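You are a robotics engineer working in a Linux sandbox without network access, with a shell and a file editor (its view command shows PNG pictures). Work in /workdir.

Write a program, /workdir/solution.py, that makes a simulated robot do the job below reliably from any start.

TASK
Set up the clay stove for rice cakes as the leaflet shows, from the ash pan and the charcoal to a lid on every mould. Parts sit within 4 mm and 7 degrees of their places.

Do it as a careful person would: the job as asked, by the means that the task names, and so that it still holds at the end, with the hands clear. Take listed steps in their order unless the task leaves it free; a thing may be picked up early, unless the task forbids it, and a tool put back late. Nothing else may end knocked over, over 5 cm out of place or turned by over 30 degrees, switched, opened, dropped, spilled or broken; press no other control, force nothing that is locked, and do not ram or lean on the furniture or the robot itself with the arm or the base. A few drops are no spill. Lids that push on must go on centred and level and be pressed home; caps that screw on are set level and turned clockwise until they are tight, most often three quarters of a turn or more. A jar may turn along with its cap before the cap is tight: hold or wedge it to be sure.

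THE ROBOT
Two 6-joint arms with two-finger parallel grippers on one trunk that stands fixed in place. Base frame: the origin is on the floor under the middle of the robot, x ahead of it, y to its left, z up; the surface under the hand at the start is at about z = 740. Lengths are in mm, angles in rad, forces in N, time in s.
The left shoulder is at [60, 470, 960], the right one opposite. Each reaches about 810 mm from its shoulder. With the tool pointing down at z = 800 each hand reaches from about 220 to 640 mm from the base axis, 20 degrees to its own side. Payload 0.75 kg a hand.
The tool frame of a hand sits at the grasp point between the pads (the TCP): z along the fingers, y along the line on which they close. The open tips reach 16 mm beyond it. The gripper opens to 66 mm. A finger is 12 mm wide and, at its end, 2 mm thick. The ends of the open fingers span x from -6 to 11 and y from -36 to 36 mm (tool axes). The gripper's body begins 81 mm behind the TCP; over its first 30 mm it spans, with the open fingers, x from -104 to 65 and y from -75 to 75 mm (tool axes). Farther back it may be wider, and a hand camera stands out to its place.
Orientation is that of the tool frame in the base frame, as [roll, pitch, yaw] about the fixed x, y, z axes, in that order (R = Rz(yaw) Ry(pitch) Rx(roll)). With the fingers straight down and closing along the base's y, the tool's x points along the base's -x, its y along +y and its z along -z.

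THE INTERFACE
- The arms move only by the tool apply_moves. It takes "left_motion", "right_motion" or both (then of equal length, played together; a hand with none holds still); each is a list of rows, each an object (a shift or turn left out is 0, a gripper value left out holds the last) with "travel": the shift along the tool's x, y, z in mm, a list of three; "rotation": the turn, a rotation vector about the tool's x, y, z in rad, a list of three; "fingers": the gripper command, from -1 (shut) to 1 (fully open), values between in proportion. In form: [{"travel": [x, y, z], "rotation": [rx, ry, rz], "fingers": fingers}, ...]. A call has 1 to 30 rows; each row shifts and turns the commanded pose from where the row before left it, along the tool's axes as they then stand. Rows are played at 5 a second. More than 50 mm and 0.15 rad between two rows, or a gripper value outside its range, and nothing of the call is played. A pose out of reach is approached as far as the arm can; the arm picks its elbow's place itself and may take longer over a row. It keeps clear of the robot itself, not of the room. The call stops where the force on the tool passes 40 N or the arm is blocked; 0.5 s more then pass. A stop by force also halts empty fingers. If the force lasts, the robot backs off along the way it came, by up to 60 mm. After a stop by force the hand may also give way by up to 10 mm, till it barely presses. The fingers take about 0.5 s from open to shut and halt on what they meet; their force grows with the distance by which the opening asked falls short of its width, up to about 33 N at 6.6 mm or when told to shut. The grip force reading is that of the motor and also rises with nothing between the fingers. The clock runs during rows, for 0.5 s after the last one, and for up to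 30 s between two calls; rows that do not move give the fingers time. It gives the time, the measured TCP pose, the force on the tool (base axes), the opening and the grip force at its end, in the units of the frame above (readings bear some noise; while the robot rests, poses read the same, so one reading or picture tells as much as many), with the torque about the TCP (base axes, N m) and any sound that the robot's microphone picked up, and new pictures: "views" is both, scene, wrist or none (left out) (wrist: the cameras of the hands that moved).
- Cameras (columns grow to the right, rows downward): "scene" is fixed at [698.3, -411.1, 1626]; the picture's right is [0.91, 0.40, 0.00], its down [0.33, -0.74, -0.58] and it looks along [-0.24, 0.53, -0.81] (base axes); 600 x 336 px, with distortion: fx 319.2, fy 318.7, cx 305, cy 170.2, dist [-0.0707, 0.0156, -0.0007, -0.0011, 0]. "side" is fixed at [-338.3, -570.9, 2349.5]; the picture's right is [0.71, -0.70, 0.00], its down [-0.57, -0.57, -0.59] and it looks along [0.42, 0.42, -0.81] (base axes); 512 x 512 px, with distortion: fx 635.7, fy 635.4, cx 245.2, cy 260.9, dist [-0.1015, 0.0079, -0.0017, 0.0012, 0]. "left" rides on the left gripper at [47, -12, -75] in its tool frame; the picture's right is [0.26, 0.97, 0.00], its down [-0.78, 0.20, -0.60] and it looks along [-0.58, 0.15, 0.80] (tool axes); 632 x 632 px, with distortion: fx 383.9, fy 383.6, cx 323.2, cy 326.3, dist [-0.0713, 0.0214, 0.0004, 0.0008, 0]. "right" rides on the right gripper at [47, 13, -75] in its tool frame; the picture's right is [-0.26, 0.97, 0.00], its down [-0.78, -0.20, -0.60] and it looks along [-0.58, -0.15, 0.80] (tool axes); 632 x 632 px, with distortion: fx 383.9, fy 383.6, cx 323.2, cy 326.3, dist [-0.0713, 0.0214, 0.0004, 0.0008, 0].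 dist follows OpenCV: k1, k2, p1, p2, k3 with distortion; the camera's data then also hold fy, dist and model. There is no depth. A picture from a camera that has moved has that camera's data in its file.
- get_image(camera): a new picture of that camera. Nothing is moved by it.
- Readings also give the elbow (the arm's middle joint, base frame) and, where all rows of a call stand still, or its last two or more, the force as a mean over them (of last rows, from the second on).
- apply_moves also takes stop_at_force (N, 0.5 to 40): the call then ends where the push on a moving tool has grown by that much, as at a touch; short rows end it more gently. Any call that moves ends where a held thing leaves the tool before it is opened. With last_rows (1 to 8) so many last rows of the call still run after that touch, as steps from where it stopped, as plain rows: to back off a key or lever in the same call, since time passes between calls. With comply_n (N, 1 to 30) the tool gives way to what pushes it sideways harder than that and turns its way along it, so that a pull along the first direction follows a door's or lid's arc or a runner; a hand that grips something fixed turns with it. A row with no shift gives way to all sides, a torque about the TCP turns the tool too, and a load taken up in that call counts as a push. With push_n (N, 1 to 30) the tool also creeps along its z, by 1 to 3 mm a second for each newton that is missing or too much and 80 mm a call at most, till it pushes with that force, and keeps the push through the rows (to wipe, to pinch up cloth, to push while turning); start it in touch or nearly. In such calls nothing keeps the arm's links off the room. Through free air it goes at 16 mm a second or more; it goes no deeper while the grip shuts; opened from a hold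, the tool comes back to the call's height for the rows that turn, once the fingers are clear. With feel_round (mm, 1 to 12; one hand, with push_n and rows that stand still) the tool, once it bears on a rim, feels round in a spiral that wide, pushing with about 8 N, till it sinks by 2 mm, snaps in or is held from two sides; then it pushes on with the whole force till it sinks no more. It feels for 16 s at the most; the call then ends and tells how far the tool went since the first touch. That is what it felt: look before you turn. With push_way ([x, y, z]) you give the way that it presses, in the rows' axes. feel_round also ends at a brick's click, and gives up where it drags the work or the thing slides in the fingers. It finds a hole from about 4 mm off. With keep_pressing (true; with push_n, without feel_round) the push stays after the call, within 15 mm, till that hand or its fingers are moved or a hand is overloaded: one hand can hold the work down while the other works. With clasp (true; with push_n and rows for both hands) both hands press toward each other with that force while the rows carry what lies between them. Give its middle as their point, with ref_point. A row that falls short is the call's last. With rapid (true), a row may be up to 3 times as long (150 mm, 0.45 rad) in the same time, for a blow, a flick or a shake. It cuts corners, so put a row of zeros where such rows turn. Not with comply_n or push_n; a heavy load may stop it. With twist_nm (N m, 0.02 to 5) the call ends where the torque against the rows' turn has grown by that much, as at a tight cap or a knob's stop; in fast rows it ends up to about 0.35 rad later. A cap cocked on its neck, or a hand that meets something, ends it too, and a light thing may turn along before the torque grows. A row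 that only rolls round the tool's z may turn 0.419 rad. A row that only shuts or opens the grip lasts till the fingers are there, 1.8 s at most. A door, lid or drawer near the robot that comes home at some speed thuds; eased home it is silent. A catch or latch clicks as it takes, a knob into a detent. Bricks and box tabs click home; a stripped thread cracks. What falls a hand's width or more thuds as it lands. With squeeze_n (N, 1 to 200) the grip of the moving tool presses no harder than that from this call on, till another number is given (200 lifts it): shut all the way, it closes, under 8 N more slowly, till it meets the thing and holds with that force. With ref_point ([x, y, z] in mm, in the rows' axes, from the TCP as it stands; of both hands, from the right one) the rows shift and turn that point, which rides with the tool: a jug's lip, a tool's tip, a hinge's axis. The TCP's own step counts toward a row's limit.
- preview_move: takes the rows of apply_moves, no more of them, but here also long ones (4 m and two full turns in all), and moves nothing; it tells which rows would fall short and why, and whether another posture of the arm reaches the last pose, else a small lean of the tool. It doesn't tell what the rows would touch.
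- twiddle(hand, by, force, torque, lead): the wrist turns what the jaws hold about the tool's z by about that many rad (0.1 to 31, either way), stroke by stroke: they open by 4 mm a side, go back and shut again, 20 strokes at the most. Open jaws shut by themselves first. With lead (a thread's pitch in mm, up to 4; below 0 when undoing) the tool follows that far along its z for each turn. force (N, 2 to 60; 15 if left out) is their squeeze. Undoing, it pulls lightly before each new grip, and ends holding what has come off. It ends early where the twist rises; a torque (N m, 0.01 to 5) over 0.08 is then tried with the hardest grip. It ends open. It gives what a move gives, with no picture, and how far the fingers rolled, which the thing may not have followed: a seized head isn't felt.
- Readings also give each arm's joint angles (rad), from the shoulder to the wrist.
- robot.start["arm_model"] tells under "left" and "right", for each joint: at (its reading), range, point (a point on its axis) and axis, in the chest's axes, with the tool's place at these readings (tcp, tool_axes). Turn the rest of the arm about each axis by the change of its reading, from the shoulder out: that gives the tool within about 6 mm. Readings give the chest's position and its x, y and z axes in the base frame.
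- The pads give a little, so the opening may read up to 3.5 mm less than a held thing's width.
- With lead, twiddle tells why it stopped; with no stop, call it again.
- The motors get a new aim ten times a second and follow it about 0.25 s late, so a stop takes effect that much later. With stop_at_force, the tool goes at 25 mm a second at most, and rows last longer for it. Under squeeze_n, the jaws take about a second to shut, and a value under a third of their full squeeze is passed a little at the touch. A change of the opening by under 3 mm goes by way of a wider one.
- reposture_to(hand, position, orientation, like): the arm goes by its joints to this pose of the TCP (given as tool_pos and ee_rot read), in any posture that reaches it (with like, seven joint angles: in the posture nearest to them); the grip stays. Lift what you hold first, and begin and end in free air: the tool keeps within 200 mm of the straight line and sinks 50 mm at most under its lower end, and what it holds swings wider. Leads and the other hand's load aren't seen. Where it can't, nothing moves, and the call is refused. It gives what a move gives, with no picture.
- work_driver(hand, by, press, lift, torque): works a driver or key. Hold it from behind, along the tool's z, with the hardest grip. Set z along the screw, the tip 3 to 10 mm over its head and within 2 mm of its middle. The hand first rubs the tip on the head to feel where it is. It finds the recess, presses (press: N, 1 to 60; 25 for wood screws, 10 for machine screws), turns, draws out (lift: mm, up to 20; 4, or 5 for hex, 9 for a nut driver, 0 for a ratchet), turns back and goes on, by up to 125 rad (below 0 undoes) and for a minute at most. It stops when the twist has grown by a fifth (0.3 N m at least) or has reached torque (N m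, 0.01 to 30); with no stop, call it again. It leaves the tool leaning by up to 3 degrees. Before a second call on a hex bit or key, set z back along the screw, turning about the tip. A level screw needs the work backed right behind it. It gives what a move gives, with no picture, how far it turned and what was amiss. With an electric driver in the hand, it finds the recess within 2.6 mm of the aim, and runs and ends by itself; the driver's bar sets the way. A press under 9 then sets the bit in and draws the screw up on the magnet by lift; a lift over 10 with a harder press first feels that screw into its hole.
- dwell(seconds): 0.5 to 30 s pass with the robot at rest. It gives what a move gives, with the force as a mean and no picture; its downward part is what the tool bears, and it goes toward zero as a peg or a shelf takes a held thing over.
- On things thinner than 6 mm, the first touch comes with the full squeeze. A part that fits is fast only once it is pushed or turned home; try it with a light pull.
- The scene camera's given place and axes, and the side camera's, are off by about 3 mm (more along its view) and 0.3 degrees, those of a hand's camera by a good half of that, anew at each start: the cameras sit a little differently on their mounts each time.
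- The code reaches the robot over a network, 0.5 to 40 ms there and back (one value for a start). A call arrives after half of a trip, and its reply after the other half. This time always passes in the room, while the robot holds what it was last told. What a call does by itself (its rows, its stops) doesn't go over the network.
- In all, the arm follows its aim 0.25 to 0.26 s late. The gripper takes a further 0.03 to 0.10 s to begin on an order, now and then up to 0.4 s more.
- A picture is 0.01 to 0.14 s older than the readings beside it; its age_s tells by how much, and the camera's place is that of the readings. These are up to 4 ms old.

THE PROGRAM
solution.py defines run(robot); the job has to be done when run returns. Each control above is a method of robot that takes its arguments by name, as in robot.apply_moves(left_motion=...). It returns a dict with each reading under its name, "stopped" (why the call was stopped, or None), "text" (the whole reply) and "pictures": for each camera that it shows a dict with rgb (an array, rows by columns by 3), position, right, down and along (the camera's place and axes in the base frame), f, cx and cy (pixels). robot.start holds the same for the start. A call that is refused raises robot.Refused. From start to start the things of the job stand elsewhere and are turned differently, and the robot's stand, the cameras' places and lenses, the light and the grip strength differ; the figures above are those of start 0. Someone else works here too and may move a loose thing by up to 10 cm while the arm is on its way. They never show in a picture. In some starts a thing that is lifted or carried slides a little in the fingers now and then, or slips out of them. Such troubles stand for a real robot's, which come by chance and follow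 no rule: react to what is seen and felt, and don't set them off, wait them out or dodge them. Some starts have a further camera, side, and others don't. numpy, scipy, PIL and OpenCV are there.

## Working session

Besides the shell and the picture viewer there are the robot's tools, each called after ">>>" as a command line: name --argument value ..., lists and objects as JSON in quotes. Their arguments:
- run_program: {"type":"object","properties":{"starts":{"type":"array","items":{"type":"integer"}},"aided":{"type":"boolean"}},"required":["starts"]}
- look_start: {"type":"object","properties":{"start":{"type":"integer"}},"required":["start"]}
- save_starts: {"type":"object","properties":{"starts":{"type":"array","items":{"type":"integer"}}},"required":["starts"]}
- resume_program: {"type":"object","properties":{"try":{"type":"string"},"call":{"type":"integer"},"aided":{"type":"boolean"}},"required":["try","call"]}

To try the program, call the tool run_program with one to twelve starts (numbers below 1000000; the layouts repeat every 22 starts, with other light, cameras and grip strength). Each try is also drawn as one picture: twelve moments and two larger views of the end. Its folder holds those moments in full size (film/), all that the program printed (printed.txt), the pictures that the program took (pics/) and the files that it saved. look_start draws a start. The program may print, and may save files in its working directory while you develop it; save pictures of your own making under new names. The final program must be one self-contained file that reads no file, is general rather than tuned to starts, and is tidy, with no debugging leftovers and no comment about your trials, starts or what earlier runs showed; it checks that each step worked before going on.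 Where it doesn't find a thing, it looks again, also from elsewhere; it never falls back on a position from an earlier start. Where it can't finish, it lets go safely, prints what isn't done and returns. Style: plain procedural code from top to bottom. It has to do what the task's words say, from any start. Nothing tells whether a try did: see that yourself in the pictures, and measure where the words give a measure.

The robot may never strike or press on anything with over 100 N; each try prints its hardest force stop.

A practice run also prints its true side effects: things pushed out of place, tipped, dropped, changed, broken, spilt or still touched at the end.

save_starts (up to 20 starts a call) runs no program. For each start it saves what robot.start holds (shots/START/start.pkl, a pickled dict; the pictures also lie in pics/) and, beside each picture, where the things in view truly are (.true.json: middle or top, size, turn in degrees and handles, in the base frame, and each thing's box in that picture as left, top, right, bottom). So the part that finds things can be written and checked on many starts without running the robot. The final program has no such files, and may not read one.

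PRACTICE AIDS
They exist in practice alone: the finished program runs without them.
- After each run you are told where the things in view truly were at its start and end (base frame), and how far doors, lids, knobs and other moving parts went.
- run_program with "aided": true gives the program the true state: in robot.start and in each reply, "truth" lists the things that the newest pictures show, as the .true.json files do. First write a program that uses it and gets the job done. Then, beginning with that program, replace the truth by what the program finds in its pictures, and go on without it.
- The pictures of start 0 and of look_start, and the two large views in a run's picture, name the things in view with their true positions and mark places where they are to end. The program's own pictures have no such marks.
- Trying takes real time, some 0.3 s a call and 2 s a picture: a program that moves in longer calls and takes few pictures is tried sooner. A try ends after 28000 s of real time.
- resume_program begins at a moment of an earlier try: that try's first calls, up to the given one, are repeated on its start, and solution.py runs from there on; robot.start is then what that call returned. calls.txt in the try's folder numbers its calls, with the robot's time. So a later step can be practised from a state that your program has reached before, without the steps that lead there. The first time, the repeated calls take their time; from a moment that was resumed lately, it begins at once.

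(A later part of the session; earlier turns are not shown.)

```bash
cd /workdir && cat src/p2_vision.py
```

```text
# ---------------------------------------------------------------- shapes

# Picture layers in which edges are sought: redness, brightness and blackness.
CLAY, LIGHT, BLACK = range(3)
FAR, ALL, NEAR = -1, 0, 1


def arc(layer, radius, height, inside=1, side=ALL, centre=(0, 0), count=48):
    """Edge points on a circle, as rows of place, direction, facing and layer.

    The layer is higher to the left of the direction. A point shows where it faces the camera.
    """
    out = np.array([way(a) for a in (np.arange(count) + 0.5) * 2 * np.pi / count])
    facing = out * side if side else np.tile(UP, (count, 1))
    return np.c_[radius * out + [*centre, height], inside * np.cross(UP, out), facing, np.full(count, layer)]


def bar(layer, start, end, count, facing=UP):
    places = np.linspace(start, end, count)
    direction = (places[-1] - places[0]) / norm(places[-1] - places[0])
    return np.c_[places, np.tile([*direction, *facing, layer], (count, 1))]


def both_sides(edge, axis):
    flip = np.where(np.arange(3) == axis, -1, 1)
    return np.r_[edge, edge * np.r_[flip, -flip, flip, 1]]


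def clear_of_lugs(edge):
    return edge[np.abs(edge[:, 1]) > 21]


def outline(*edges):
    """Edges in one table, with their number in a last column."""
    return np.vstack([np.c_[edge, np.full(len(edge), i)] for i, edge in enumerate(edges)])


# Each part is described from the middle of its underside. The stove's opening faces -y, its
# notches and the plate's lugs lie on x, and the pan's handle points along -y.
HOLES = [np.zeros(3)] + [67.1 * way((30 + 60 * i) * DEG) for i in range(6)]
NOTCHES = both_sides(both_sides(bar(CLAY, (116, 17.7, 120.5), (124, 17.7, 120.5), 5), 0), 1)
DOORWAY = both_sides(bar(CLAY, (36.8, -104.2, 32), (36.8, -104.2, 10), 8, (0, -1, 0)), 0)
EDGES = {
    'stove': outline(clear_of_lugs(arc(CLAY, 126.5, 118.9, 1, FAR, count=96)),
                     clear_of_lugs(arc(CLAY, 114.3, 119.8, -1, count=96)),
                     arc(CLAY, 123.1, 82.7, -1, NEAR), arc(CLAY, 124.6, 94.9, 1, NEAR), NOTCHES, DOORWAY),
    'pan': outline(both_sides(bar(LIGHT, (32.3, 70, 21), (32.3, -30, 21), 18), 0),
                   bar(LIGHT, (-28, 74, 21), (28, 74, 21), 12), bar(LIGHT, (30, -37.5, 30), (-30, -37.5, 30), 12),
                   both_sides(bar(CLAY, (6.1, -73, 22), (6.1, -48, 22), 7, (-1, 0, 0)), 0),
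                   both_sides(bar(CLAY, (6.1, -73, 9), (6.1, -48, 9), 7, (1, 0, 0)), 0)),
    'basket': outline(arc(BLACK, 55, 31, 1, FAR), arc(BLACK, 55, 0, 1, NEAR), arc(LIGHT, 52.9, 31, -1),
                      arc(LIGHT, 8.7, 56, count=16)),
    'plate': outline(clear_of_lugs(arc(CLAY, 110.3, 10, 1, FAR, count=64)),
                     clear_of_lugs(arc(CLAY, 110.3, 0, 1, NEAR, count=64)),
                     np.vstack([arc(CLAY, 24, 10, -1, NEAR, hole[:2], 20) for hole in HOLES]),
                     np.vstack([arc(CLAY, 24, 0, -1, FAR, hole[:2], 20) for hole in HOLES]),
                     both_sides(both_sides(bar(CLAY, (124, 14.5, 10), (113, 14.5, 10), 5, (0, -1, 0)), 0), 1),
                     both_sides(both_sides(bar(CLAY, (124, 14.5, 0), (113, 14.5, 0), 5, (0, 1, 0)), 0), 1)),
    'mould': outline(arc(CLAY, 24.6, 22, -1), arc(CLAY, 28, 21, 1, FAR), arc(CLAY, 28, 12.5, 1, NEAR)),
    'lid': outline(arc(CLAY, 29, 9, 1, FAR), arc(CLAY, 29, 6, 1, NEAR), arc(CLAY, 8.7, 33.5, count=20)),
}

# Upright rings that fill each part: middle x and y, inner and outer radius, bottom and top.
SOLIDS = {
    'stove': [(0, 0, 0, 110, 0, 45), (0, 0, 88, 114, 45, 62), (0, 0, 96, 121, 62, 82), (0, 0, 101, 124, 82, 110),
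              (0, 0, 115, 125.5, 110, 118)],
    'pan': [(0, 45, 0, 46, 0, 21), (0, -8, 0, 48, 0, 26), (0, -60, 0, 16, 0, 23)],
    'basket': [(0, 0, 0, 55, 0, 31), (0, 0, 0, 9, 31, 56)],
    'plate': [(0, 0, 0, 110.3, 0, 10), (113, 0, 0, 17, 0, 10), (-113, 0, 0, 17, 0, 10)],
    'mould': [(0, 0, 0, 28, 12.5, 22), (0, 0, 0, 21, 0, 12.5)],
    'lid': [(0, 0, 0, 29, 6, 9), (0, 0, 0, 21, 0, 13), (0, 0, 0, 9, 13, 34)],
}
RADIUS = {'stove': 126.5, 'pan': 80.0, 'basket': 55.0, 'plate': 127.0, 'mould': 28.0, 'lid': 29.0}
MASS = {'stove': 0.0, 'pan': 0.15, 'basket': 0.2, 'plate': 0.5, 'mould': 0.03, 'lid': 0.03}
COUNT = {'stove': 1, 'plate': 1, 'basket': 1, 'pan': 1, 'mould': 7, 'lid': 7}

# The middle of the pads' working ends, in the tool's frame.
PAD = np.array([3.0, 0.0, 11.0])


def finger_edges(opening):
    half = opening / 2
    return outline(both_sides(bar(BLACK, (-3.2, half + 0.4, 10.9), (-18.5, half + 4.6, -31.3), 14), 1),
                   both_sides(bar(BLACK, (13.1, half + 11.8, -8.7), (8.5, half + 3.6, 12.5), 12), 1),
                   both_sides(bar(BLACK, (5.0, half, 15.6), (0.8, half, 15.6), 6), 1))


def finger_corners(opening, side):
    corners = np.array([(-2, -0.3, 16), (8.3, -0.3, 16), (8.3, 2.7, 16), (14, 13, -10), (-11, 2.2, -10),
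                        (-23, 5.4, -43), (-29, 7, -58), (25, 5, -43), (23, 26, -40), (-40, 45, -55)])
    return (corners + [0, opening / 2, 0]) * [1, side, 1]


def surface(kind):
    """Points round the rims of a part's solids."""
    return np.array([(x + outer * np.cos(a), y + outer * np.sin(a), z) for x, y, _, outer, low, high in SOLIDS[kind]
                     for z in (low, high) for a in np.arange(24) * np.pi / 12])


def solids_of(things):
    rings = [np.r_[carried(place(thing), [x, y, low])[:2], inner, outer, place(thing)[2, 3] + [low, high]]
             for thing in things for x, y, inner, outer, low, high in SOLIDS[thing.kind]]
    return np.array(rings).reshape(-1, 6)


def hidden_by(rings, points, eye):
    """Which points the rings hide from the eye above them."""
    rise = np.maximum(eye[2] - points[:, 2], 1)[:, None]
    low = np.clip((rings[:, 4] - points[:, 2:]) / rise, 1.5 / rise, 1)
    high = np.minimum((rings[:, 5] - points[:, 2:]) / rise, 1)
    start, run = points[:, None, :2] - rings[:, :2], (eye[:2] - points[:, :2])[:, None]
    closest = np.clip(-(start * run).sum(2) / ((run * run).sum(2) + 1e-9), low, high)
    near, first, last = (norm(start + run * share[..., None], axis=2) for share in (closest, low, high))
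    return ((high > low) & (near < rings[:, 3] + 0.7) & (np.maximum(first, last) > rings[:, 2])).any(1)


# ---------------------------------------------------------------- pictures

def project(view, points):
    lens = view.lens
    depth = np.maximum(points[..., 2], 1)
    x, y = points[..., 0] / depth, points[..., 1] / depth
    k1, k2, p1, p2 = lens['dist'][:4]
    r2 = np.minimum(x * x + y * y, 3)
    gain = 1 + k1 * r2 + k2 * r2 * r2
    return np.stack([lens['f'] * (x * gain + 2 * p1 * x * y + p2 * (r2 + 2 * x * x)) + lens['cx'],
                     lens['fy'] * (y * gain + p1 * (r2 + 2 * y * y) + 2 * p2 * x * y) + lens['cy']], -1)


def sample(image, pixels):
    pixels = pixels.astype(np.float32)
    return cv2.remap(image, pixels[..., 0], pixels[..., 1], cv2.INTER_LINEAR)


def blank_out(view, points):
    hull = cv2.convexHull(np.clip(project(view, points), -3000, 3000).astype(np.int32))
    cv2.fillConvexPoly(view.free, hull, 0)
    cv2.polylines(view.free, [hull], True, 0, 8)


def take_view(job, arm):
    """The hand camera's last picture, white balanced and split into layers."""
    picture = job.reply['pictures'][arm.name]
    rgb = cv2.GaussianBlur(picture['rgb'].astype(np.float32), (0, 0), 0.7)
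    pixels = rgb[:len(rgb) * 2 // 3:4, ::4].reshape(-1, 3)
    plain = pixels[(pixels.min(1) > 80) & (pixels.max(1) < 1.6 * pixels.min(1))]
    if len(plain) > 0.1 * len(pixels):
        arm.white = np.median(plain, 0)
    rgb *= 170 / arm.white
    red = rgb[..., 0]
    view = Record(arm=arm, lens=picture, rgb=rgb, layers=np.dstack([red - rgb[..., 2], rgb.mean(2), -np.minimum(red, 110)]))
    view.slopes = [cv2.GaussianBlur(cv2.Sobel(view.layers, -1, 1 - i, i, scale=1 / 8), (0, 0), 1.2) for i in (0, 1)]
    view.free = np.pad(np.ones((red.shape[0] - 10, red.shape[1] - 10), np.uint8), 5)
    if arm.mount is None:
        axes = Rotation.from_matrix(np.array([picture['right'], picture['down'], picture['along']]).T)
        arm.mount = inv(read_pose(job, arm)) @ frame(picture['position'], axes.as_matrix())
    if not arm.mount_known and arm.opening > 60:
        found = fit(view, finger_edges(arm.opening), inv(arm.mount), np.diag([1.5] * 3 + [0.2 * DEG] * 3) ** 2, 3.5)
        if found.support > 0.8:
            arm.mount, arm.mount_known = inv(found.pose), True
    for side in (-1, 1):
        blank_out(view, carried(inv(arm.mount), finger_corners(arm.opening, side)))
    return view


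def camera(arm):
    return tool(arm) @ arm.mount


def in_sight(view, edges, pose):
    """Which edge points face the camera and fall on the free part of the picture."""
    toward = inv(pose)[:3, 3] - edges[:, :3]
    points = carried(pose, edges[:, :3])
    facing = (toward * edges[:, 6:9]).sum(1) > 0
    return facing & (points[:, 2] > 20) & (sample(view.free, project(view, points)[None])[0] > 0)


def edge_marks(view, edges, pose):
    """Pixels of the edge points, their uphill normals, and how a step of the part moves them."""
    points = carried(pose, edges[:, :3])
    pixels = project(view, points)
    moves = np.stack([(project(view, points + 0.1 * axis) - pixels) / 0.1 for axis in pose[:3, :3].T], 1)
    along = (moves * edges[:, 3:6, None]).sum(1)
    normals = along[:, ::-1] * [1, -1] / (norm(along, axis=1)[:, None] + 1e-9)
    pull = (moves * normals[:, None]).sum(2)
    return pixels, normals, np.c_[pull, np.cross(edges[:, :3], pull)]


def pick_layer(values, edges):
    return values[np.arange(len(edges)), ..., edges[:, 9].astype(int)]


def seek_edges(view, edges, pixels, normals, reach):
    """Distance along each normal to the best edge, and how steep that edge is."""
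    steps = np.arange(-np.ceil(reach) - 2, np.ceil(reach) + 3)
    profile = pick_layer(sample(view.layers, pixels[:, None] + steps[:, None] * normals[:, None]), edges)
    slope = (profile[:, 2:] - profile[:, :-2]) / 2
    before, here, after = slope[:, :-2], slope[:, 1:-1], slope[:, 2:]
    peaks = np.where((here >= before) & (here > after), here, 0)
    best = np.arange(len(edges)), (np.sqrt(np.maximum(peaks, 0)) * np.exp(-(steps[2:-2] / reach) ** 2)).argmax(1)
    fine = (before - after)[best] / np.minimum(2 * (before - 2 * here + after)[best], -1e-6)
    return steps[2:-2][best[1]] + np.clip(fine, -1, 1), peaks[best]


def best_shift(view, edges, pixels, normals, reach):
    """The shift in the picture that lays the edge points on the most edges."""
    steps = np.linspace(-reach, reach, 2 * int(min(reach / 1.5, 14)) + 1)
    shifts = np.stack(np.meshgrid(steps, steps), -1).reshape(-1, 2)
    moved = pixels[:, None] + shifts
    slope = sum(pick_layer(sample(view.slopes[i], moved), edges) * normals[:, i:i + 1] for i in (0, 1))
    return shifts[(np.tanh(slope / 8).mean(0) - 0.08 * (norm(shifts, axis=1) / reach) ** 2).argmax()]


def fit(view, edges, guess, doubt, slack):
    """Fits edges to the picture, from a pose in the camera's frame that may be some mm off.

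    Gives the pose, the step that leads there from the guess, the doubt that is left, and the
    share of the edge points that lie on an edge of the picture.
    """
    groups = np.eye(int(edges[:, 10].max()) + 1)[edges[:, 10].astype(int)]
    pixels, normals, pulls = edge_marks(view, edges, guess)
    scale = view.lens['f'] / np.median(carried(guess, edges[:, :3])[:, 2])
    reach = np.clip(slack * scale, 3, 45)
    offsets = normals @ best_shift(view, edges, pixels, normals, reach)
    prior = np.zeros((6 + groups.shape[1],) * 2)
    prior[:6, :6] = inv(doubt)
    prior[6:, 6:] = np.eye(groups.shape[1]) / (0.3 ** 2 + (0.2 * scale) ** 2)
    step = np.linalg.solve(pulls.T @ pulls / 4 + prior[:6, :6], pulls.T @ offsets / 4)
    close = max(1.2, 0.45 * scale)
    for share in (0.6, 0.4, 0.25, 0.15, 0, 0):
        width = max(reach * share, 2.2 * close)
        pixels, normals, pulls = edge_marks(view, edges, guess @ nudge(step))
        offsets, steepness = seek_edges(view, edges, pixels, normals, width)
        terms, wanted, rest = np.c_[pulls, groups], offsets + pulls @ step, offsets
        for _ in range(3):
            weights = np.clip((steepness - 1.5) / 4, 0, 1) / (1 + (rest / (0.4 * width)) ** 2) ** 2 / (0.25 * width) ** 2
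            knowledge = terms.T * weights @ terms + prior
            solution = np.linalg.solve(knowledge, terms.T * weights @ wanted)
            rest = wanted - terms @ solution
        step = solution[:6]
    on_edge = (steepness > 2.5) & (np.abs(wanted - pulls @ step) < 1.5 * close) & (np.abs(rest) < close)
    return Record(pose=guess @ nudge(step), step=step, doubt=inv(knowledge)[:6, :6], support=on_edge.mean(),
                  surprise=step @ prior[:6, :6] @ step, edges=edges, on_edge=on_edge)


# ---------------------------------------------------------------- the map

# One Kalman filter holds the errors of both arms and six numbers for each part at rest.
# A part that has been put into the stove has its pose relative to the stove.
ON_TABLE = np.array([1, 1, 0.2, 0.15 * DEG, 0.15 * DEG, 1])
IN_HAND = np.array([1.5, 0.7, 1.5, 1.5 * DEG, 3 * DEG, 1.5 * DEG])
ENOUGH_SUPPORT = {'stove': 0.55, 'pan': 0.6, 'basket': 0.5, 'plate': 0.6, 'mould': 0.62, 'lid': 0.62}


def place(thing):
    return place(thing.base) @ thing.pose if thing.base else thing.pose


def spot(thing):
    return place(thing)[:3, 3]


def parts(job, kind):
    return [thing for thing in job.things if thing.kind == kind]


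def slots(job, thing):
    return 2 * ERRORS + 6 * [other is thing for other in job.things].index(True) + np.arange(6)


def arm_slots(job, arm):
    return ERRORS * (arm is job.arms[1]) + np.arange(ERRORS)


def remember(job, kind, pose, spread, base=None, sightings=0):
    thing = Record(kind=kind, mass=MASS[kind], pose=pose, base=base, sightings=sightings, misses=0, seen=None)
    job.things.append(thing)
    job.doubt = np.pad(job.doubt, (0, 6))
    job.doubt[-6:, -6:] = np.diag(np.square(spread))
    return thing


def forget(job, thing):
    gone = slots(job, thing)
    job.doubt = np.delete(np.delete(job.doubt, gone, 0), gone, 1)
    job.things = [other for other in job.things if other is not thing]


def loosen(job, thing, shift, turn):
    own = slots(job, thing)[[0, 1, 5]]
    job.doubt[own, own] += np.square([shift, shift, turn])


def let_calibration_age(job, arm):
    """The local part of the calibration fades with the way gone since the last look."""
    gone = step_of(inv(arm.looked_from) @ tool(arm))
    keep = np.exp(-0.05 - norm(gone[:3]) / 200 - norm(gone[3:]))
    local = arm_slots(job, arm)[-6:]
    arm.errors[-6:] *= keep
    job.doubt[local] *= keep
    job.doubt[:, local] *= keep
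    job.doubt[local, local] += (1 - keep ** 2) * ERROR_SPREAD[-6:] ** 2
    arm.looked_from = tool(arm)


def error_effects(arm):
    """How each calibration number moves the tool, in its own axes."""
    weight, back = torques(arm, arm.q), inv(tool(arm))
    changes = np.diag(0.01 * ERROR_SPREAD)
    return np.array([step_of(back @ true_pose(arm, arm.q, arm.errors + change, weight)) for change in changes]).T / changes.sum(0)


def visible_edges(job, view, thing, pose):
    """The part's edge points that the view should show, and the share that they make up."""
    eye, edges = camera(view.arm), EDGES[thing.kind]
    facing = ((carried(inv(pose), eye[:3, 3]) - edges[:, :3]) * edges[:, 6:9]).sum(1) > 0
    edges = edges[in_sight(view, edges, inv(eye) @ pose)]
    if len(edges):
        others = [other for other in job.things if other.sightings and (other is not thing or thing.kind == 'stove')]
        edges = edges[~hidden_by(solids_of(others), carried(pose, edges[:, :3]), eye[:3, 3])]
    return edges, len(edges) / max(facing.sum(), 1)


def sight(job, view, thing, slack=None):
    """Fits a known part in the view and lets the filter learn from it.

    Gives True if it is there, False if it is not, and None if the view cannot tell.
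    """
    arm, pose = view.arm, place(thing)
    edges, share = visible_edges(job, view, thing, pose)
    guess = inv(camera(arm)) @ pose
    if share < 0.3 or len(edges) < 22 or norm(guess[:3, 3]) > 520 + 1.5 * RADIUS[thing.kind]:
        return None
    effect = np.zeros((6, len(job.doubt)))
    effect[:, slots(job, thing)] = np.eye(6)
    if thing.base:
        effect[:, slots(job, thing.base)] = adjoint(inv(thing.pose))
    effect[:, arm_slots(job, arm)] = -adjoint(inv(pose) @ tool(arm)) @ view.effects
    doubt = effect @ job.doubt @ effect.T + np.diag([0.25, 0.25, 0.3] + [0.3 / RADIUS[thing.kind]] * 3) ** 2
    slack = slack or 1.5 + 2.5 * np.sqrt(np.linalg.eigvalsh(doubt[:3, :3]).max())
    found = fit(view, edges, guess, doubt, slack)
    if found.support < ENOUGH_SUPPORT[thing.kind] or found.surprise > 30:
        return False if share > 0.55 else None
    gain = job.doubt @ effect.T @ inv(doubt)
    change = gain @ found.step
    job.doubt -= gain @ (doubt - found.doubt - np.diag(0.03 * found.step) ** 2) @ gain.T
    job.doubt = (job.doubt + job.doubt.T) / 2
    for each in job.arms:
        each.errors += change[arm_slots(job, each)]
    for other, step in zip(job.things, change[2 * ERRORS:].reshape(-1, 6)):
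        other.pose = other.pose @ nudge(step)
    thing.sightings, thing.misses, thing.seen, thing.found = thing.sightings + 1, 0, view, found
    return True


def sight_known(job, view):
    """Sights every known part, the large and near ones first, and drops those that are gone."""
    eye = camera(view.arm)[:3, 3]
    for thing in sorted(job.things, key=lambda other: norm(spot(other) - eye) / RADIUS[other.kind]):
        there = sight(job, view, thing)
        if there is False:
            kept = job.doubt.copy()
            loosen(job, thing, 8, 5 * DEG)
            if not sight(job, view, thing):
                job.doubt = kept
                thing.misses += 1


# ---------------------------------------------------------------- finding parts

CELL = 3.2


def band(inner, outer):
    return lambda x, y: (np.hypot(x, y) >= inner) & (np.hypot(x, y) < outer)


def box(half, near, far):
    return lambda x, y: (np.abs(x) < half) & (y > near) & (y < far)


def hole_patches(x, y):
    return np.any([np.hypot(x - hole[0], y - hole[1]) < 17 for hole in HOLES], 0)


# Seen from above at a height, over a range of turns, a part shows these colours in these patches.
LOOKS = {
    'stove': (120, [0], [('bright', 1, band(113, 125)), ('bright', -0.7, band(85, 106)), ('clay', -0.3, band(132, 144))]),
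    'plate': (8, range(0, 60, 10), [('clay', 1, band(94, 106)), ('clay', -0.6, hole_patches), ('clay', -0.6, band(118, 128))]),
    'basket': (26, [0], [('black', 1, band(0, 50)), ('black', -1, band(64, 76))]),
    'pan': (17, range(0, 360, 10), [('steel', 0.6, box(30, -34, 72)), ('clay', 0.7, box(5, -73, -46)),
                                    ('clay', -0.7, lambda x, y: box(24, -88, -30)(x, y) & ~box(11, -82, -38)(x, y)),
                                    ('steel', -0.5, lambda x, y: box(58, -40, 98)(x, y) & ~box(46, -40, 86)(x, y))]),
    'mould': (19, [0], [('clay', 1, band(0, 25)), ('tan', -1, band(0, 19)), ('clay', -1, band(34, 41))]),
    'lid': (10, [0], [('tan', 1, band(0, 25)), ('clay', -1, band(34, 41))]),
}


def colours_from_above(view, height):
    """The table as seen from above at a height: its grid of places and a map for each colour."""
    eye = camera(view.arm)
    xs, ys = np.meshgrid(np.arange(90, 900, CELL), eye[1, 3] + np.arange(-520, 520, CELL))
    points = carried(inv(eye), np.dstack([xs, ys, np.full_like(xs, height)]))
    pixels = project(view, points)
    red, green, blue = np.moveaxis(sample(view.rgb, pixels), 2, 0)
    clay = np.clip(((red - blue) / (red + 15) - 0.25) / 0.2, 0, 1)
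    colours = {'clay': clay, 'bright': clay * np.clip((red - blue - 65) / 40, 0, 1),
               'tan': clay * np.clip((green - 65) / 25, 0, 1), 'black': np.clip((65 - red) / 20, 0, 1) * (1 - clay),
               'steel': np.clip((blue - red) / (red + 15) / 0.05, 0, 1),
               'free': (sample(view.free, pixels) * (points[..., 2] > 20)).astype(np.float32)}
    return np.dstack([xs, ys]), colours


def candidates(view, kind, floor=TABLE):
    """Poses at which the view has the colours of that kind of part, the likeliest first."""
    height, turns, patches = LOOKS[kind]
    grid, colours = colours_from_above(view, floor + height)
    size = int((RADIUS[kind] + 24) / CELL)
    xs, ys = np.meshgrid(*[np.arange(-size, size + 1) * CELL] * 2)
    scores = np.zeros((len(turns),) + grid.shape[:2], np.float32)
    for score, turn in zip(scores, np.array(turns) * DEG):
        for colour, weight, inside in patches:
            mask = inside(xs * np.cos(turn) + ys * np.sin(turn), ys * np.cos(turn) - xs * np.sin(turn))
            kernel = (mask / mask.sum()).astype(np.float32)
            shown = cv2.filter2D(colours['free'], -1, kernel, borderType=cv2.BORDER_CONSTANT)
            total = cv2.filter2D(colours[colour] * colours['free'], -1, kernel, borderType=cv2.BORDER_CONSTANT)
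            score += np.where(shown > 0.55, weight * total / np.maximum(shown, 0.55), -1)
    best = scores.max(0)
    peaks = np.argwhere((best == cv2.dilate(best, np.ones((size, size)))) & (best > 0.42))
    peaks = sorted(map(tuple, peaks), key=lambda peak: -best[peak])[:3 * COUNT[kind]]
    return [frame([*grid[peak], floor], rot_z(turns[scores[:, peak[0], peak[1]].argmax()] * DEG)) for peak in peaks]


def match(view, edges, pose):
    """How well these edges lie on the picture's, from 0 to 1."""
    shown = edges[in_sight(view, edges, pose)]
    if len(shown) < len(edges) / 4:
        return 0
    offsets, steepness = seek_edges(view, shown, *edge_marks(view, shown, pose)[:2], 2.5)
    return (np.tanh(steepness / 8) * np.exp(-(offsets / 2.5) ** 2)).sum() / max(len(shown), len(edges) / 2)


def turned_to_fit(view, kind, pose):
    """The pose of the stove or the plate, turned so that its notches or lugs fit. None if they do not show."""
    guess, edges = inv(camera(view.arm)) @ pose, EDGES[kind]
    rims = edges[(edges[:, 10] < 2) & in_sight(view, edges, guess)]
    if len(rims) < 25:
        return None
    centred = fit(view, rims, guess, np.diag([15, 15, 15, 0.07, 0.07, 1e-3]) ** 2, 14).pose
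    keys = edges[edges[:, 10] == 4] if kind == 'stove' else edges[edges[:, 10] >= 2]
    score, turn = max((match(view, keys, centred @ frame(0, rot_z(a))), a) for a in np.arange(0, 180, 0.75) * DEG)
    return pose @ frame(0, rot_z(turn)) if score > 0.3 else None


def discover(job, view, kind):
    """Adds the parts of a kind that the view shows on the table and the map lacks."""
    for pose in candidates(view, kind):
        near = [other for other in job.things
                if norm(spot(other)[:2] - pose[:2, 3]) < 0.7 * max(RADIUS[other.kind], RADIUS[kind])]
        if any(not other.misses and not (kind == 'stove' and other.base) for other in near):
            continue
        if kind in ('stove', 'plate'):
            pose = turned_to_fit(view, kind, pose)
        if pose is None:
            continue
        thing = remember(job, kind, pose, ON_TABLE * [150, 150, 1, 1, 1, 0.2])
        if not sight(job, view, thing, 5 + 0.06 * RADIUS[kind]):
            forget(job, thing)
            continue
        for old in [other for other in parts(job, kind) if other.misses and not other.base]:
            if kind == 'stove' and thing.pose[:3, 0] @ old.pose[:3, 0] < 0:
                turn_half_round(job, thing)
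            for other in job.things:
                other.base = thing if other.base is old else other.base
            forget(job, old)


def turn_half_round(job, thing):
    own, half = slots(job, thing), frame(0, rot_z(np.pi))
    thing.pose = thing.pose @ half
    job.doubt[own] = adjoint(half) @ job.doubt[own]
    job.doubt[:, own] = job.doubt[:, own] @ adjoint(half).T


def lacking(job):
    """The kinds of which the map has fewer parts than the job."""
    held = [arm.held.kind for arm in job.arms if arm.held]
    return [kind for kind in COUNT if sum(not thing.misses for thing in parts(job, kind)) + held.count(kind) < COUNT[kind]]


def sight_held(view):
    """Fits the held part, so that its place in the hand is known, and blanks it out of the view."""
    arm = view.arm
    guess = inv(arm.mount) @ arm.grasp
    edges = EDGES[arm.held.kind]
    edges = edges[in_sight(view, edges, guess)]
    into_part = adjoint(inv(arm.grasp) @ frame(PAD))
    arm.held.seen = None
    for give in (1, 3):
        doubt = into_part @ np.diag(IN_HAND * give) ** 2 @ into_part.T
        found = fit(view, edges, guess, doubt, 3.0 * give) if len(edges) > 15 else None
        if found and found.support > ENOUGH_SUPPORT[arm.held.kind] and found.surprise < 30:
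            arm.grasp, arm.held.seen, arm.held.found = arm.mount @ found.pose, view, found
            break
    for ring in surface(arm.held.kind).reshape(-1, 48, 3):
        blank_out(view, carried(inv(arm.mount) @ arm.grasp, ring))


def look(job, arm, seek=False):
    """Works the hand camera's last picture into the map."""
    let_calibration_age(job, arm)
    view = arm.view = take_view(job, arm)
    view.effects = error_effects(arm)
    if arm.held:
        sight_held(view)
    sight_known(job, view)
    for kind in lacking(job) if seek else ():
        discover(job, view, kind)
    return view
```

```bash
cd /workdir && cat src/p3_plan.py src/p4_work.py src/p5_main.py src/dev.py
```

```text
# ---------------------------------------------------------------- planning

OPEN = 66.0
STAND_FRONT, STAND_TOP, STAND_HALF_WIDTH = 178.0, 835.0, 625.0
TILTS = np.array([0, 8, 16, 22, 28, 34, 40, 45, 50, 55]) * DEG
ROUND = np.arange(24) * 15 * DEG
SIGHT = np.array([-0.27, 0.0, 0.963])

# For each kind: the height at which the pads take it, its width there, how far the fingers
# open round it, from how far off it is looked at, and the turns at which it fits its seat.
HOLDS = {
    'pan': Record(height=11.5, width=12.2, opening=40.0, distance=130, turns=[0]),
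    'basket': Record(height=47.0, width=18.0, opening=50.0, distance=100, turns=ROUND),
    'plate': Record(height=6.5, width=20.5, opening=35.0, distance=150, turns=[0, np.pi]),
    'mould': Record(height=16.5, width=56.0, opening=OPEN, distance=70, turns=ROUND),
    'lid': Record(height=26.0, width=17.8, opening=44.0, distance=70, turns=ROUND),
}


def block(xs, ys, zs):
    return np.array([(x, y, z) for x in xs for y in ys for z in zs], float)


# The gripper's rail, its camera, the housing opposite the camera, and the wrist.
HAND_BODY = np.vstack([block((-26, 26), (-75, -50, -25, 0, 25, 50, 75), (-75, -100)),
                       block((43, 65), (-25, 0, 25), (-68, -90)), block((-65, -90, -110), (-25, 0, 25), (-85, -140)),
                       block((-32, 32), (-32, 32), (-130, -165, -200))])


def rings_besides(job, *left_out):
    return solids_of([thing for thing in job.things if all(thing is not other for other in left_out)])


def gaps(points, rings):
    """How far each point is from the parts, the table and the robot's stand."""
    radial = norm(points[:, None, :2] - rings[:, :2], axis=2)
    across = np.maximum(radial - rings[:, 3], rings[:, 2] - radial)
    upright = np.maximum(points[:, 2:] - rings[:, 5], rings[:, 4] - points[:, 2:])
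    stand = np.max([points[:, 0] - STAND_FRONT, points[:, 2] - STAND_TOP, np.abs(points[:, 1]) - STAND_HALF_WIDTH], 0)
    return np.minimum(np.maximum(across, upright).min(1, initial=500), stand)


def room(arm, pose, opening, rings):
    """The least room that fingers, hand and forearm have to spare at this pose."""
    fingers = carried(pose, np.vstack([finger_corners(opening, side)[:9] for side in (-1, 1)]))
    _, elbow, wrist, _ = links(ideal_joints(arm, pose))
    body = np.vstack([carried(pose, HAND_BODY), np.linspace(wrist, elbow, 8)[:6] + arm.shoulder - 38 * UP])
    return min(gaps(fingers, rings).min() - 1, gaps(body, rings).min() - 7, body[:, 2].min() - TABLE - 7)


def backed_off(pose, distance):
    return shifted(pose, distance * (0.25 * UP - 0.75 * pose[:3, 2]))


def effort(arm, poses, opening, rings):
    """How awkward these poses are for the arm. Infinite where one cannot be taken."""
    total = 0
    for pose in poses:
        if norm(pose[:3, 3] - pose[:3, 2] * HAND - arm.shoulder) > WRIST_REACH + 25:
            return np.inf
        q = joints_for(arm, pose, 2)
        spare = joint_room(q)
        gap = room(arm, pose, opening, rings) if spare > 0.02 else -1
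        if gap < 0:
            return np.inf
        total = max(total, 6 * abs(q[5]) + 6 * abs(q[3]) + 150 * max(0.25 - spare, 0) + 3 * max(8 - gap, 0))
    return total


def easiest(options):
    """The (effort, ...) option of least effort, or None."""
    return min((option for option in options if option[0] < np.inf), key=lambda option: option[0], default=None)


def pinch(point, heading, tilt):
    return frame(point, hand_axes(heading, tilt)) @ frame(-PAD)


def hold_ways(kind):
    """Where the pads may take a part and which way the hand then looks, in the part's axes."""
    height = HOLDS[kind].height * UP
    if kind == 'pan':
        return [(height + [0, -57, 0], np.pi / 2)]
    if kind == 'plate':
        return [(height + hole / 2, bearing(hole) + side * np.pi / 2) for hole in HOLES[1:] for side in (-1, 1)]
    return [(height, 0.0)]


def upright(pose, turn=0.0):
    return frame(pose[:3, 3], rot_z(bearing(pose[:3, 0]) + turn))


def pick_pose(thing, hold, heading):
    """The tool's pose for a hold. A round part is taken at any heading."""
    pose = place(thing)
    if len(HOLDS[thing.kind].turns) > 2:
        return frame(carried(pose, HOLDS[thing.kind].height * UP) - HOLDS[thing.kind].height * UP, rot_z(heading)) @ hold
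    return upright(pose) @ hold


def best_pick(job, arm, thing, hold):
    how = HOLDS[thing.kind]
    rings = rings_besides(job, thing, *parts(job, 'plate') * bool(thing.base))
    headings = ROUND + bearing(place(thing.base or thing)[:3, 0]) if len(how.turns) > 2 else [0]
    poses = [(pick_pose(thing, hold, heading), heading) for heading in headings]
    return easiest((effort(arm, [pose, backed_off(pose, 50)], how.opening, rings), heading) for pose, heading in poses)


def best_drop(job, arm, kind, hold, target, leaving=None):
    """The easiest turn at which the arm can set a part down at the target."""
    how = HOLDS[kind]
    rings = rings_besides(job, leaving, *parts(job, 'plate') * bool(target[2, 3] > TABLE + 100))
    poses = [(target @ frame(0, rot_z(turn)) @ hold, turn) for turn in how.turns]
    return easiest((effort(arm, [pose, shifted(pose, 35 * UP)], how.width + 8, rings), turn) for pose, turn in poses)


def plan_move(job, arm, thing, target, drop=best_drop):
    """How this arm best takes the part and sets it down at the target, or None."""
    options = []
    for tilt in TILTS:
        if options and tilt / DEG > min(option[0] for option in options):
            break
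        for point, heading in hold_ways(thing.kind):
            hold = pinch(point, heading, tilt)
            pick = best_pick(job, arm, thing, hold)
            end = pick and drop(job, arm, thing.kind, hold, target, thing)
            if end:
                options.append((tilt / DEG + pick[0] + end[0], Record(arm=arm, thing=thing, hold=hold, heading=pick[1], turn=end[1])))
    return easiest(options)


def aloft(arm, pose, height):
    """The pose raised to a height and drawn in from the back of the table."""
    out = pose[:3, 3] - arm.shoulder
    lifted = shifted(pose, max(height - pose[2, 3], 0) * UP - max(norm(out[:2]) - 570, 0) * way(bearing(out)))
    return within_reach(arm, lifted)


def route(job, arm, goal):
    """The lowest way to the goal that keeps the hand and what it holds clear of everything."""
    start, rings = tool(arm), rings_besides(job)
    load = carried(arm.grasp, surface(arm.held.kind)) if arm.held else None

    def spare(pose):
        return min(room(arm, pose, OPEN, rings), 500 if load is None else gaps(carried(pose, load), rings).min())

    wanted, ways = min(22, spare(start) - 2, spare(goal) - 2), []
    for height in TABLE + np.array([70, 100, 140, 180, 220, 270]):
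        first, last = aloft(arm, start, height), aloft(arm, goal, height)
        across = swing(arm, first, last)
        poses = line(start, first, 35) + across + line(last, goal, 30)
        least = min(min(map(spare, poses)) - wanted, min(map(spare, across[1:-2]), default=22) - 22)
        ways.append((-least, poses))
        if least >= 0:
            break
    return easiest(ways)[1]


def view_pose(arm, target, distance, heading, tilt):
    """The tool's pose at which the camera has the target at that distance, clear of the fingers."""
    axes = hand_axes(heading, tilt)
    side = 1 if arm.name == 'right' else -1
    offset = np.array([47, 12.5 * side, -76]) + distance * (SIGHT - [0, 0.07 * side, 0])
    return within_reach(arm, frame(np.array(target) - axes @ offset, axes))


def best_view(job, arm, target, distance, headings=ROUND, tilts=(-15, 0, 15, 30)):
    """The easiest pose from which the arm sees the target, or None."""
    rings, options = rings_besides(job), []
    for heading in headings:
        for tilt in tilts:
            pose = view_pose(arm, target, distance, heading, tilt * DEG)
            askew = np.cross(carried(inv(pose @ arm.mount), target), inv(arm.mount)[:3, :3] @ SIGHT)
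            options.append((effort(arm, [pose], OPEN, rings) + 0.3 * abs(tilt) + 0.4 * norm(askew), pose))
    return easiest(options)


# ---------------------------------------------------------------- going and looking

PARKED = {'left': frame((330, 620, 1040), hand_axes(20 * DEG, 0)), 'right': frame((310, -490, 1040), hand_axes(0, 0))}

# Places on the table to look at, with the hand's heading and tilt in degrees.
SURVEY = [('left', 340, 560, 10, -12), ('left', 480, 350, -70, -8), ('left', 340, 150, 10, -15),
          ('right', 400, -80, 100, -10), ('right', 400, -260, 10, -12), ('right', 620, -130, 30, 0),
          ('right', 340, 60, 30, -10), ('right', 470, -400, -50, -8), ('left', 620, 200, -30, 0),
          ('left', 520, 580, 0, -10), ('left', 380, 800, 70, -10)]


def move(job, arm, poses, **options):
    if not follow(job, arm, poses, **options):
        raise Trouble(f'the {arm.name} arm was stopped: {job.reply["stopped"] or "out of reach"}')


def settle(job, arm, pose, within, tries=4):
    """Corrects the tool's place until it is that close across, and twice that close in height."""
    for _ in range(tries):
        if norm(miss(arm, pose) * [1, 1, 0.5]) < within:
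            break
        move(job, arm, [pose])


def park(job, arm):
    if not arm.parked:
        move(job, arm, route(job, arm, PARKED[arm.name]))
        arm.parked = True


def go(job, arm, goal, **options):
    """Takes the tool to a pose in free air, with the other arm out of the way."""
    for each in job.arms:
        if each.adrift:
            anchor(job, each)
        if each is not arm:
            park(job, each)
    move(job, arm, route(job, arm, goal), **options)


def look_from(job, arm, pose, seek=False):
    go(job, arm, pose, picture=True, opening=None if arm.held else OPEN)
    return look(job, arm, seek)


def look_at(job, target, distance, **choices):
    """Looks at a place with the arm that does so more easily."""
    views = [(best_view(job, arm, target, distance, **choices), arm) for arm in job.arms]
    best = easiest((view[0] + 15 * arm.parked, view[1], arm) for view, arm in views if view)
    return best and look_from(job, best[2], best[1], seek=True)


def take_stock(job, near=None):
    """Looks over the table until the map has every part, first near where one went missing."""
    if near is not None:
        for distance in (330, 400):
            if lacking(job):
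                look_at(job, np.r_[near[:2], TABLE], distance, headings=ROUND[distance == 400::6])
    for shift, turn in ((0, 0), (-45, 35), (45, -35)):
        for name, x, y, heading, tilt in SURVEY:
            if not lacking(job):
                return
            arm = job.arms[name == 'right']
            look_from(job, arm, view_pose(arm, [x, y + shift, TABLE], 400, (heading + turn) * DEG, tilt * DEG), seek=True)
    if lacking(job):
        raise Trouble('not found: ' + ', '.join(lacking(job)))


# ---------------------------------------------------------------- taking and setting down

def take(job, plan):
    """Looks at the part from close by, takes it and lifts it."""
    arm, thing, how = plan.arm, plan.thing, HOLDS[plan.thing.kind]
    planned = pick_pose(thing, plan.hold, plan.heading)
    hover = within_reach(arm, backed_off(planned, how.distance))
    view = look_from(job, arm, hover)
    pose = pick_pose(thing, plan.hold, plan.heading)
    if thing.seen is not view:
        thing.misses += 1
        raise Trouble(f'the {thing.kind} is not where it was seen')
    if norm(pose[:3, 3] - planned[:3, 3]) > 15:
        raise Trouble(f'the {thing.kind} has moved')
    above = backed_off(pose, 22)
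    move(job, arm, line(tool(arm), above, 30), opening=how.opening)
    settle(job, arm, above, 2.0)
    move(job, arm, line(above, pose, 12), touching=True)
    if miss(arm, pose)[2] > 4:
        loosen(job, thing, 8, 5 * DEG)
        raise Trouble(f'the fingers landed on the {thing.kind}')
    settle(job, arm, pose, 1.6, 2)
    taken_at = tool(arm)
    grip(job, arm, 0)
    if not how.width - 5 < arm.opening < how.width + 3:
        loosen(job, thing, 8, 5 * DEG)
        raise Trouble(f'the fingers missed the {thing.kind}')
    arm.grasp = inv(taken_at) @ pose @ inv(plan.hold)
    arm.grasp[1, 3] = inv(plan.hold)[1, 3]
    arm.held = thing
    forget(job, thing)
    move(job, arm, line(tool(arm), shifted(pose, 35 * UP), 14), picture=True)
    look(job, arm)
    log('taken', thing.kind, arm.name, np.round(step_of(plan.hold @ arm.grasp) / [1, 1, 1, DEG, DEG, DEG], 1), arm.opening, thing.seen is arm.view)


def let_go(job, arm, base=None, spread=2.0):
    """Opens the fingers and puts the part on the map where it was."""
    kind, pose = arm.held.kind, tool(arm) @ arm.grasp
    grip(job, arm, min(HOLDS[kind].width + 12, OPEN))
    arm.held = None
    if base:
        return remember(job, kind, inv(place(base)) @ pose, [spread] * 3 + [spread / RADIUS[kind]] * 3, base, 1)
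    return remember(job, kind, frame([*pose[:2, 3], TABLE], upright(pose)[:3, :3]), ON_TABLE * [spread, spread, 1, 1, 1, 0.05], None, 1)


def step_back(job, arm, distance):
    """Draws the open hand off what it has set down, and looks at it."""
    start = tool(arm)
    clear = shifted(start, 16 * UP)
    move(job, arm, line(start, clear, 12) + line(clear, within_reach(arm, backed_off(clear, distance - 16)), 30), picture=True)
    return look(job, arm)


def set_down(job, plan, target, base=None, entry=6.0, within=2.5):
    """Carries the held part over the target, which may be learnt anew there, and sets it down."""
    arm, kind = plan.arm, plan.thing.kind

    def pose_at(height):
        return shifted(upright(target(), plan.turn) @ inv(arm.grasp), height * UP)

    look_from(job, arm, within_reach(arm, pose_at(entry + 25)))
    log('over', kind, np.round(step_of(plan.hold @ arm.grasp) / [1, 1, 1, DEG, DEG, DEG], 1), [(t.kind, round(t.found.support, 2)) for t in job.things + [arm.held] if t.seen is arm.view])
    move(job, arm, line(tool(arm), pose_at(entry), 14))
    settle(job, arm, pose_at(entry), within)
    move(job, arm, line(pose_at(entry), pose_at(-1), 7), touching=True)
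    log('down', np.round(miss(arm, pose_at(0)), 1))
    thing = let_go(job, arm, base)
    step_back(job, arm, HOLDS[kind].distance)
    return thing


# ---------------------------------------------------------------- the stove and the ash pan

PAN_HOME = frame([0, -73, 7.5])
PAN_STROKE = 128.0


def stove_of(job):
    return parts(job, 'stove')[0]


def find_doorway(job):
    """The notches give the stove's turn but for half a round. A look at its wall settles that."""
    for distance in (270, 320, 230):
        stove, options = stove_of(job), []
        for flip in (0, np.pi):
            pose = upright(stove.pose, flip)
            headings = bearing(pose[:3, 1]) + np.array([-40, -20, 0, 20, 40]) * DEG
            for arm in job.arms:
                view = best_view(job, arm, carried(pose, [0, -110, 35]), distance, headings, (15, 25))
                options += [(view[0], view[1], arm, flip)] if view else []
        if not options:
            continue
        _, pose, arm, flip = easiest(options)
        view = look_from(job, arm, pose)
        pose = inv(camera(arm)) @ upright(stove.pose, flip)
        score = match(view, DOORWAY, pose)
        log('door', flip, score)
        if stove.seen is view and in_sight(view, DOORWAY, pose).mean() > 0.7 and not 0.25 < score < 0.4:
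            if (score > 0.3) == bool(flip):
                turn_half_round(job, stove)
            return
    raise Trouble("the stove's opening was not found")


def pan_way(job, arm, kind, hold, target, leaving, ignored=()):
    """The effort of sliding the pan home along its own axis."""
    poses = [shifted(target @ frame([0, -out, 0]), rise * UP) for out, rise in ((PAN_STROKE, 30), (PAN_STROKE, 1), (64, 1), (0, 1))]
    beside = rings_besides(job, leaving, stove_of(job), *ignored)
    if min(gaps(carried(pose, PAN_OUTLINE), beside).min() for pose in poses[1:]) < 6:
        return None
    return easiest([(effort(arm, [pose @ hold for pose in poses], 24, rings_besides(job, leaving, *ignored)), 0.0)])


PAN_OUTLINE = np.vstack([block((-35, 0, 35), (-15, 15, 45, 76), (0,)), block((-42, -20, 20, 42), (-40,), (-2,)), block((0,), (-60, -77), (8,))])


def turn_wanted(job, arm):
    """The least turn of the stove after which the arm can slide the pan in with room to spare."""
    stove, pan = stove_of(job), parts(job, 'pan')[0]
    hold = pinch(*hold_ways('pan')[0], 22 * DEG)
    turns = np.arange(-180, 180, 5) * DEG
    ways = [pan_way(job, arm, 'pan', hold, upright(stove.pose, turn) @ PAN_HOME, pan) for turn in turns]
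    efforts = np.array([found[0] if found else np.inf for found in ways])
    for spread in (2, 1, 0):
        worst = np.max([np.roll(efforts, step) for step in range(-spread, spread + 1)], 0)
        best = easiest(zip(worst + 0.3 * np.abs(turns) / DEG, turns))
        if best:
            return best[1]
    return None


def turn_stove(job, by):
    """Pinches the stove's rim and drags it round by one stroke."""
    stove, options = stove_of(job), []
    rings, centre = rings_besides(job, stove), spot(stove)
    for angle in ROUND[np.abs(np.sin(ROUND)) > 0.3]:
        out = place(stove)[:3, :3] @ way(angle)
        pivot = centre - 40 * out
        after = spun(stove.pose, pivot, by)[:3, 3]
        crowding = max(150 - gaps(after[None] + 5 * UP, rings)[0], 0)
        for arm in job.arms:
            for side in (-1, 1):
                for tilt in (0, 15 * DEG):
                    hold = pinch(120 * way(angle) + 118 * UP, angle + side * np.pi / 2, tilt)
                    poses = [spun(stove.pose @ hold, pivot, by * share) for share in (0, 0.5, 1)]
                    cost = effort(arm, poses + [backed_off(poses[0], 50)], 36, rings) + 15 * arm.parked + tilt / DEG
                    options.append((cost + norm(after[:2] - job.stove_home) + 2 * crowding, arm, hold, out))
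    if not easiest(options):
        raise Trouble("the stove's rim is out of reach")
    _, arm, hold, out = easiest(options)
    if look_from(job, arm, within_reach(arm, backed_off(stove.pose @ hold, 90))) is not stove.seen:
        log('stove not seen before pinch')
    start = stove.pose @ hold
    move(job, arm, line(tool(arm), backed_off(start, 16), 30), opening=36)
    settle(job, arm, backed_off(start, 16), 2.0)
    move(job, arm, line(tool(arm), start, 8), touching=True)
    grip(job, arm, 0)
    if not 7 < arm.opening < 17:
        raise Trouble("the fingers missed the stove's rim")
    start, pivot, before = tool(arm), spot(stove) - 40 * out, stove.pose
    arc_poses = [spun(start, pivot, by * share) for share in eased(int(abs(by) / (3.5 * DEG)) + 2)]
    dragged = follow(job, arm, arc_poses, touching=True)
    log('drag', np.round(by / DEG), np.round(miss(arm, arc_poses[-1]), 1), arm.opening, job.reply[arm.name + '_force'])
    moved = tool(arm) @ inv(start) @ stove.pose
    stove.pose, stove.misses = frame([*moved[:2, 3], TABLE], upright(moved)[:3, :3]), 1
    loosen(job, stove, 15, 8 * DEG)
    if dragged:
        move(job, arm, [tool(arm)], touching=True)
    grip(job, arm, 40)
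    move(job, arm, line(tool(arm), within_reach(arm, shifted(tool(arm), 50 * UP)), 20))
    guess = stove.pose
    for distance in (330, 380, 290):
        if stove_of(job).misses:
            look_at(job, spot(stove) + 100 * UP, distance)
    log('turned', np.round(step_of(stove_of(job).pose @ inv(before))[5] / DEG, 1), 'shift', np.round(rot_z(-bearing(out)) @ (stove_of(job).pose - before)[:3, 3]), 'vs guess', np.round(step_of(inv(guess) @ stove_of(job).pose) / [1, 1, 1, DEG, DEG, DEG], 1))


def put_pan(job):
    """Slides the ash pan into the stove's opening, after turning the stove where that needs room."""
    for _ in range(9):
        take_stock(job)
        pan = parts(job, 'pan')[0]
        plans = [plan_move(job, arm, pan, upright(stove_of(job).pose) @ PAN_HOME, pan_way) for arm in job.arms]
        best = easiest(plan for plan in plans if plan)
        if best and best[0] < 75:
            break
        turn = turn_wanted(job, job.arms[0])
        if turn is None:
            raise Trouble('there is no room to slide the pan in')
        if abs(turn) < 8 * DEG and best:
            break
        turn_stove(job, np.clip(turn + 5 * DEG * np.sign(turn), -50 * DEG, 50 * DEG))
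    if not best:
        raise Trouble('the stove could not be turned toward the arm')
    plan, arm = best[1], best[1].arm
    take(job, plan)

    def pose_at(out, rise):
        return shifted(upright(stove_of(job).pose) @ PAN_HOME @ frame([0, -out, 0]) @ inv(arm.grasp), rise * UP)

    look_from(job, arm, pose_at(PAN_STROKE, 30))
    move(job, arm, line(tool(arm), pose_at(PAN_STROKE, 3), 14), picture=True)
    look(job, arm)
    log('pan', np.round(step_of(plan.hold @ arm.grasp) / [1, 1, 1, DEG, DEG, DEG], 1), [(t.kind, round(t.found.support, 2)) for t in job.things + [arm.held] if t.seen is arm.view])
    move(job, arm, line(tool(arm), pose_at(112, 3), 10))
    settle(job, arm, pose_at(112, 3), 1.0)
    move(job, arm, line(pose_at(112, 3), pose_at(90, 3), 7), touching=True, picture=True)
    log('in', np.round(miss(arm, pose_at(90, 3)), 1))
    move(job, arm, line(pose_at(90, 3), pose_at(-3, 1), 12), touching=True)
    log('home', np.round(miss(arm, pose_at(0, 0)), 1))
    thing = let_go(job, arm, stove_of(job))
    loosen(job, stove_of(job), 3, 2 * DEG)
    out = shifted(tool(arm), -45 * tool(arm)[:3, 2])
    move(job, arm, line(tool(arm), out, 15) + line(out, backed_off(out, 50), 30), picture=True, opening=40)
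    look(job, arm)
    return thing


# ---------------------------------------------------------------- the job

def log(*words):
    print(*words)


def run(robot):
    job = Record(robot=robot, arms=[new_arm('left'), new_arm('right')], things=[], doubt=np.diag(np.tile(ERROR_SPREAD, 2) ** 2))
    note(job, robot.start)
    for arm in job.arms:
        arm.command = ideal_joints(arm, read_pose(job, arm))
        take_view(job, arm)
    take_stock(job)
    job.stove_home = spot(stove_of(job))[:2] + [15, 0]
    find_doorway(job)
    put_pan(job)
    stove = stove_of(job)

    def put(kind, target, entry, within):
        plans = [plan_move(job, arm, thing, target()) for thing in parts(job, kind) if not thing.base for arm in job.arms[:1]]
        plan = easiest(plan for plan in plans if plan)[1]
        take(job, plan)
        thing = set_down(job, plan, target, stove, entry, within)
        log('result', kind, thing.seen is plan.arm.view, np.round(step_of(inv(target()) @ place(thing)) / [1, 1, 1, DEG, DEG, DEG], 1))
        return thing

    put('basket', lambda: place(stove) @ frame([0, 0, 45]), 12, 1.0)
    plate = put('plate', lambda: place(stove) @ frame([0, 0, 111.4]), 14, 1.0)
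    moulds = [put('mould', lambda: place(plate) @ frame(hole - 2.5 * UP), 14, 1.5) for hole in HOLES[:3]]
    for mould in moulds:
        put('lid', lambda: place(mould) @ frame(16 * UP), 9, 1.0)
    park(job, job.arms[0])

# ---- development only: records all calls
import pickle as _pickle, time as _time
class _Rec:
    def __init__(s, robot):
        s._r = robot; s.start = robot.start; s.Refused = robot.Refused; s.log = []; s._keep('start', {}, robot.start)
    def _keep(s, name, kw, r):
        d = {k: v for k, v in r.items() if k != 'pictures'}
        d['pictures'] = {c: {**{k: v for k, v in p.items() if k != 'rgb'}, 'hash': int(p['rgb'][::7, ::7].astype(np.int64).sum())} for c, p in (r.get('pictures') or {}).items()}
        s.log.append((name, kw, d))
    def __getattr__(s, name):
        def call(**kw):
            r = getattr(s._r, name)(**kw); s._keep(name, kw, r); return r
        return call
_run = run
def run(robot):
    rec = _Rec(robot)
    try:
        _run(rec)
    finally:
        _pickle.dump(rec.log, open('log.pkl', 'wb'))
```

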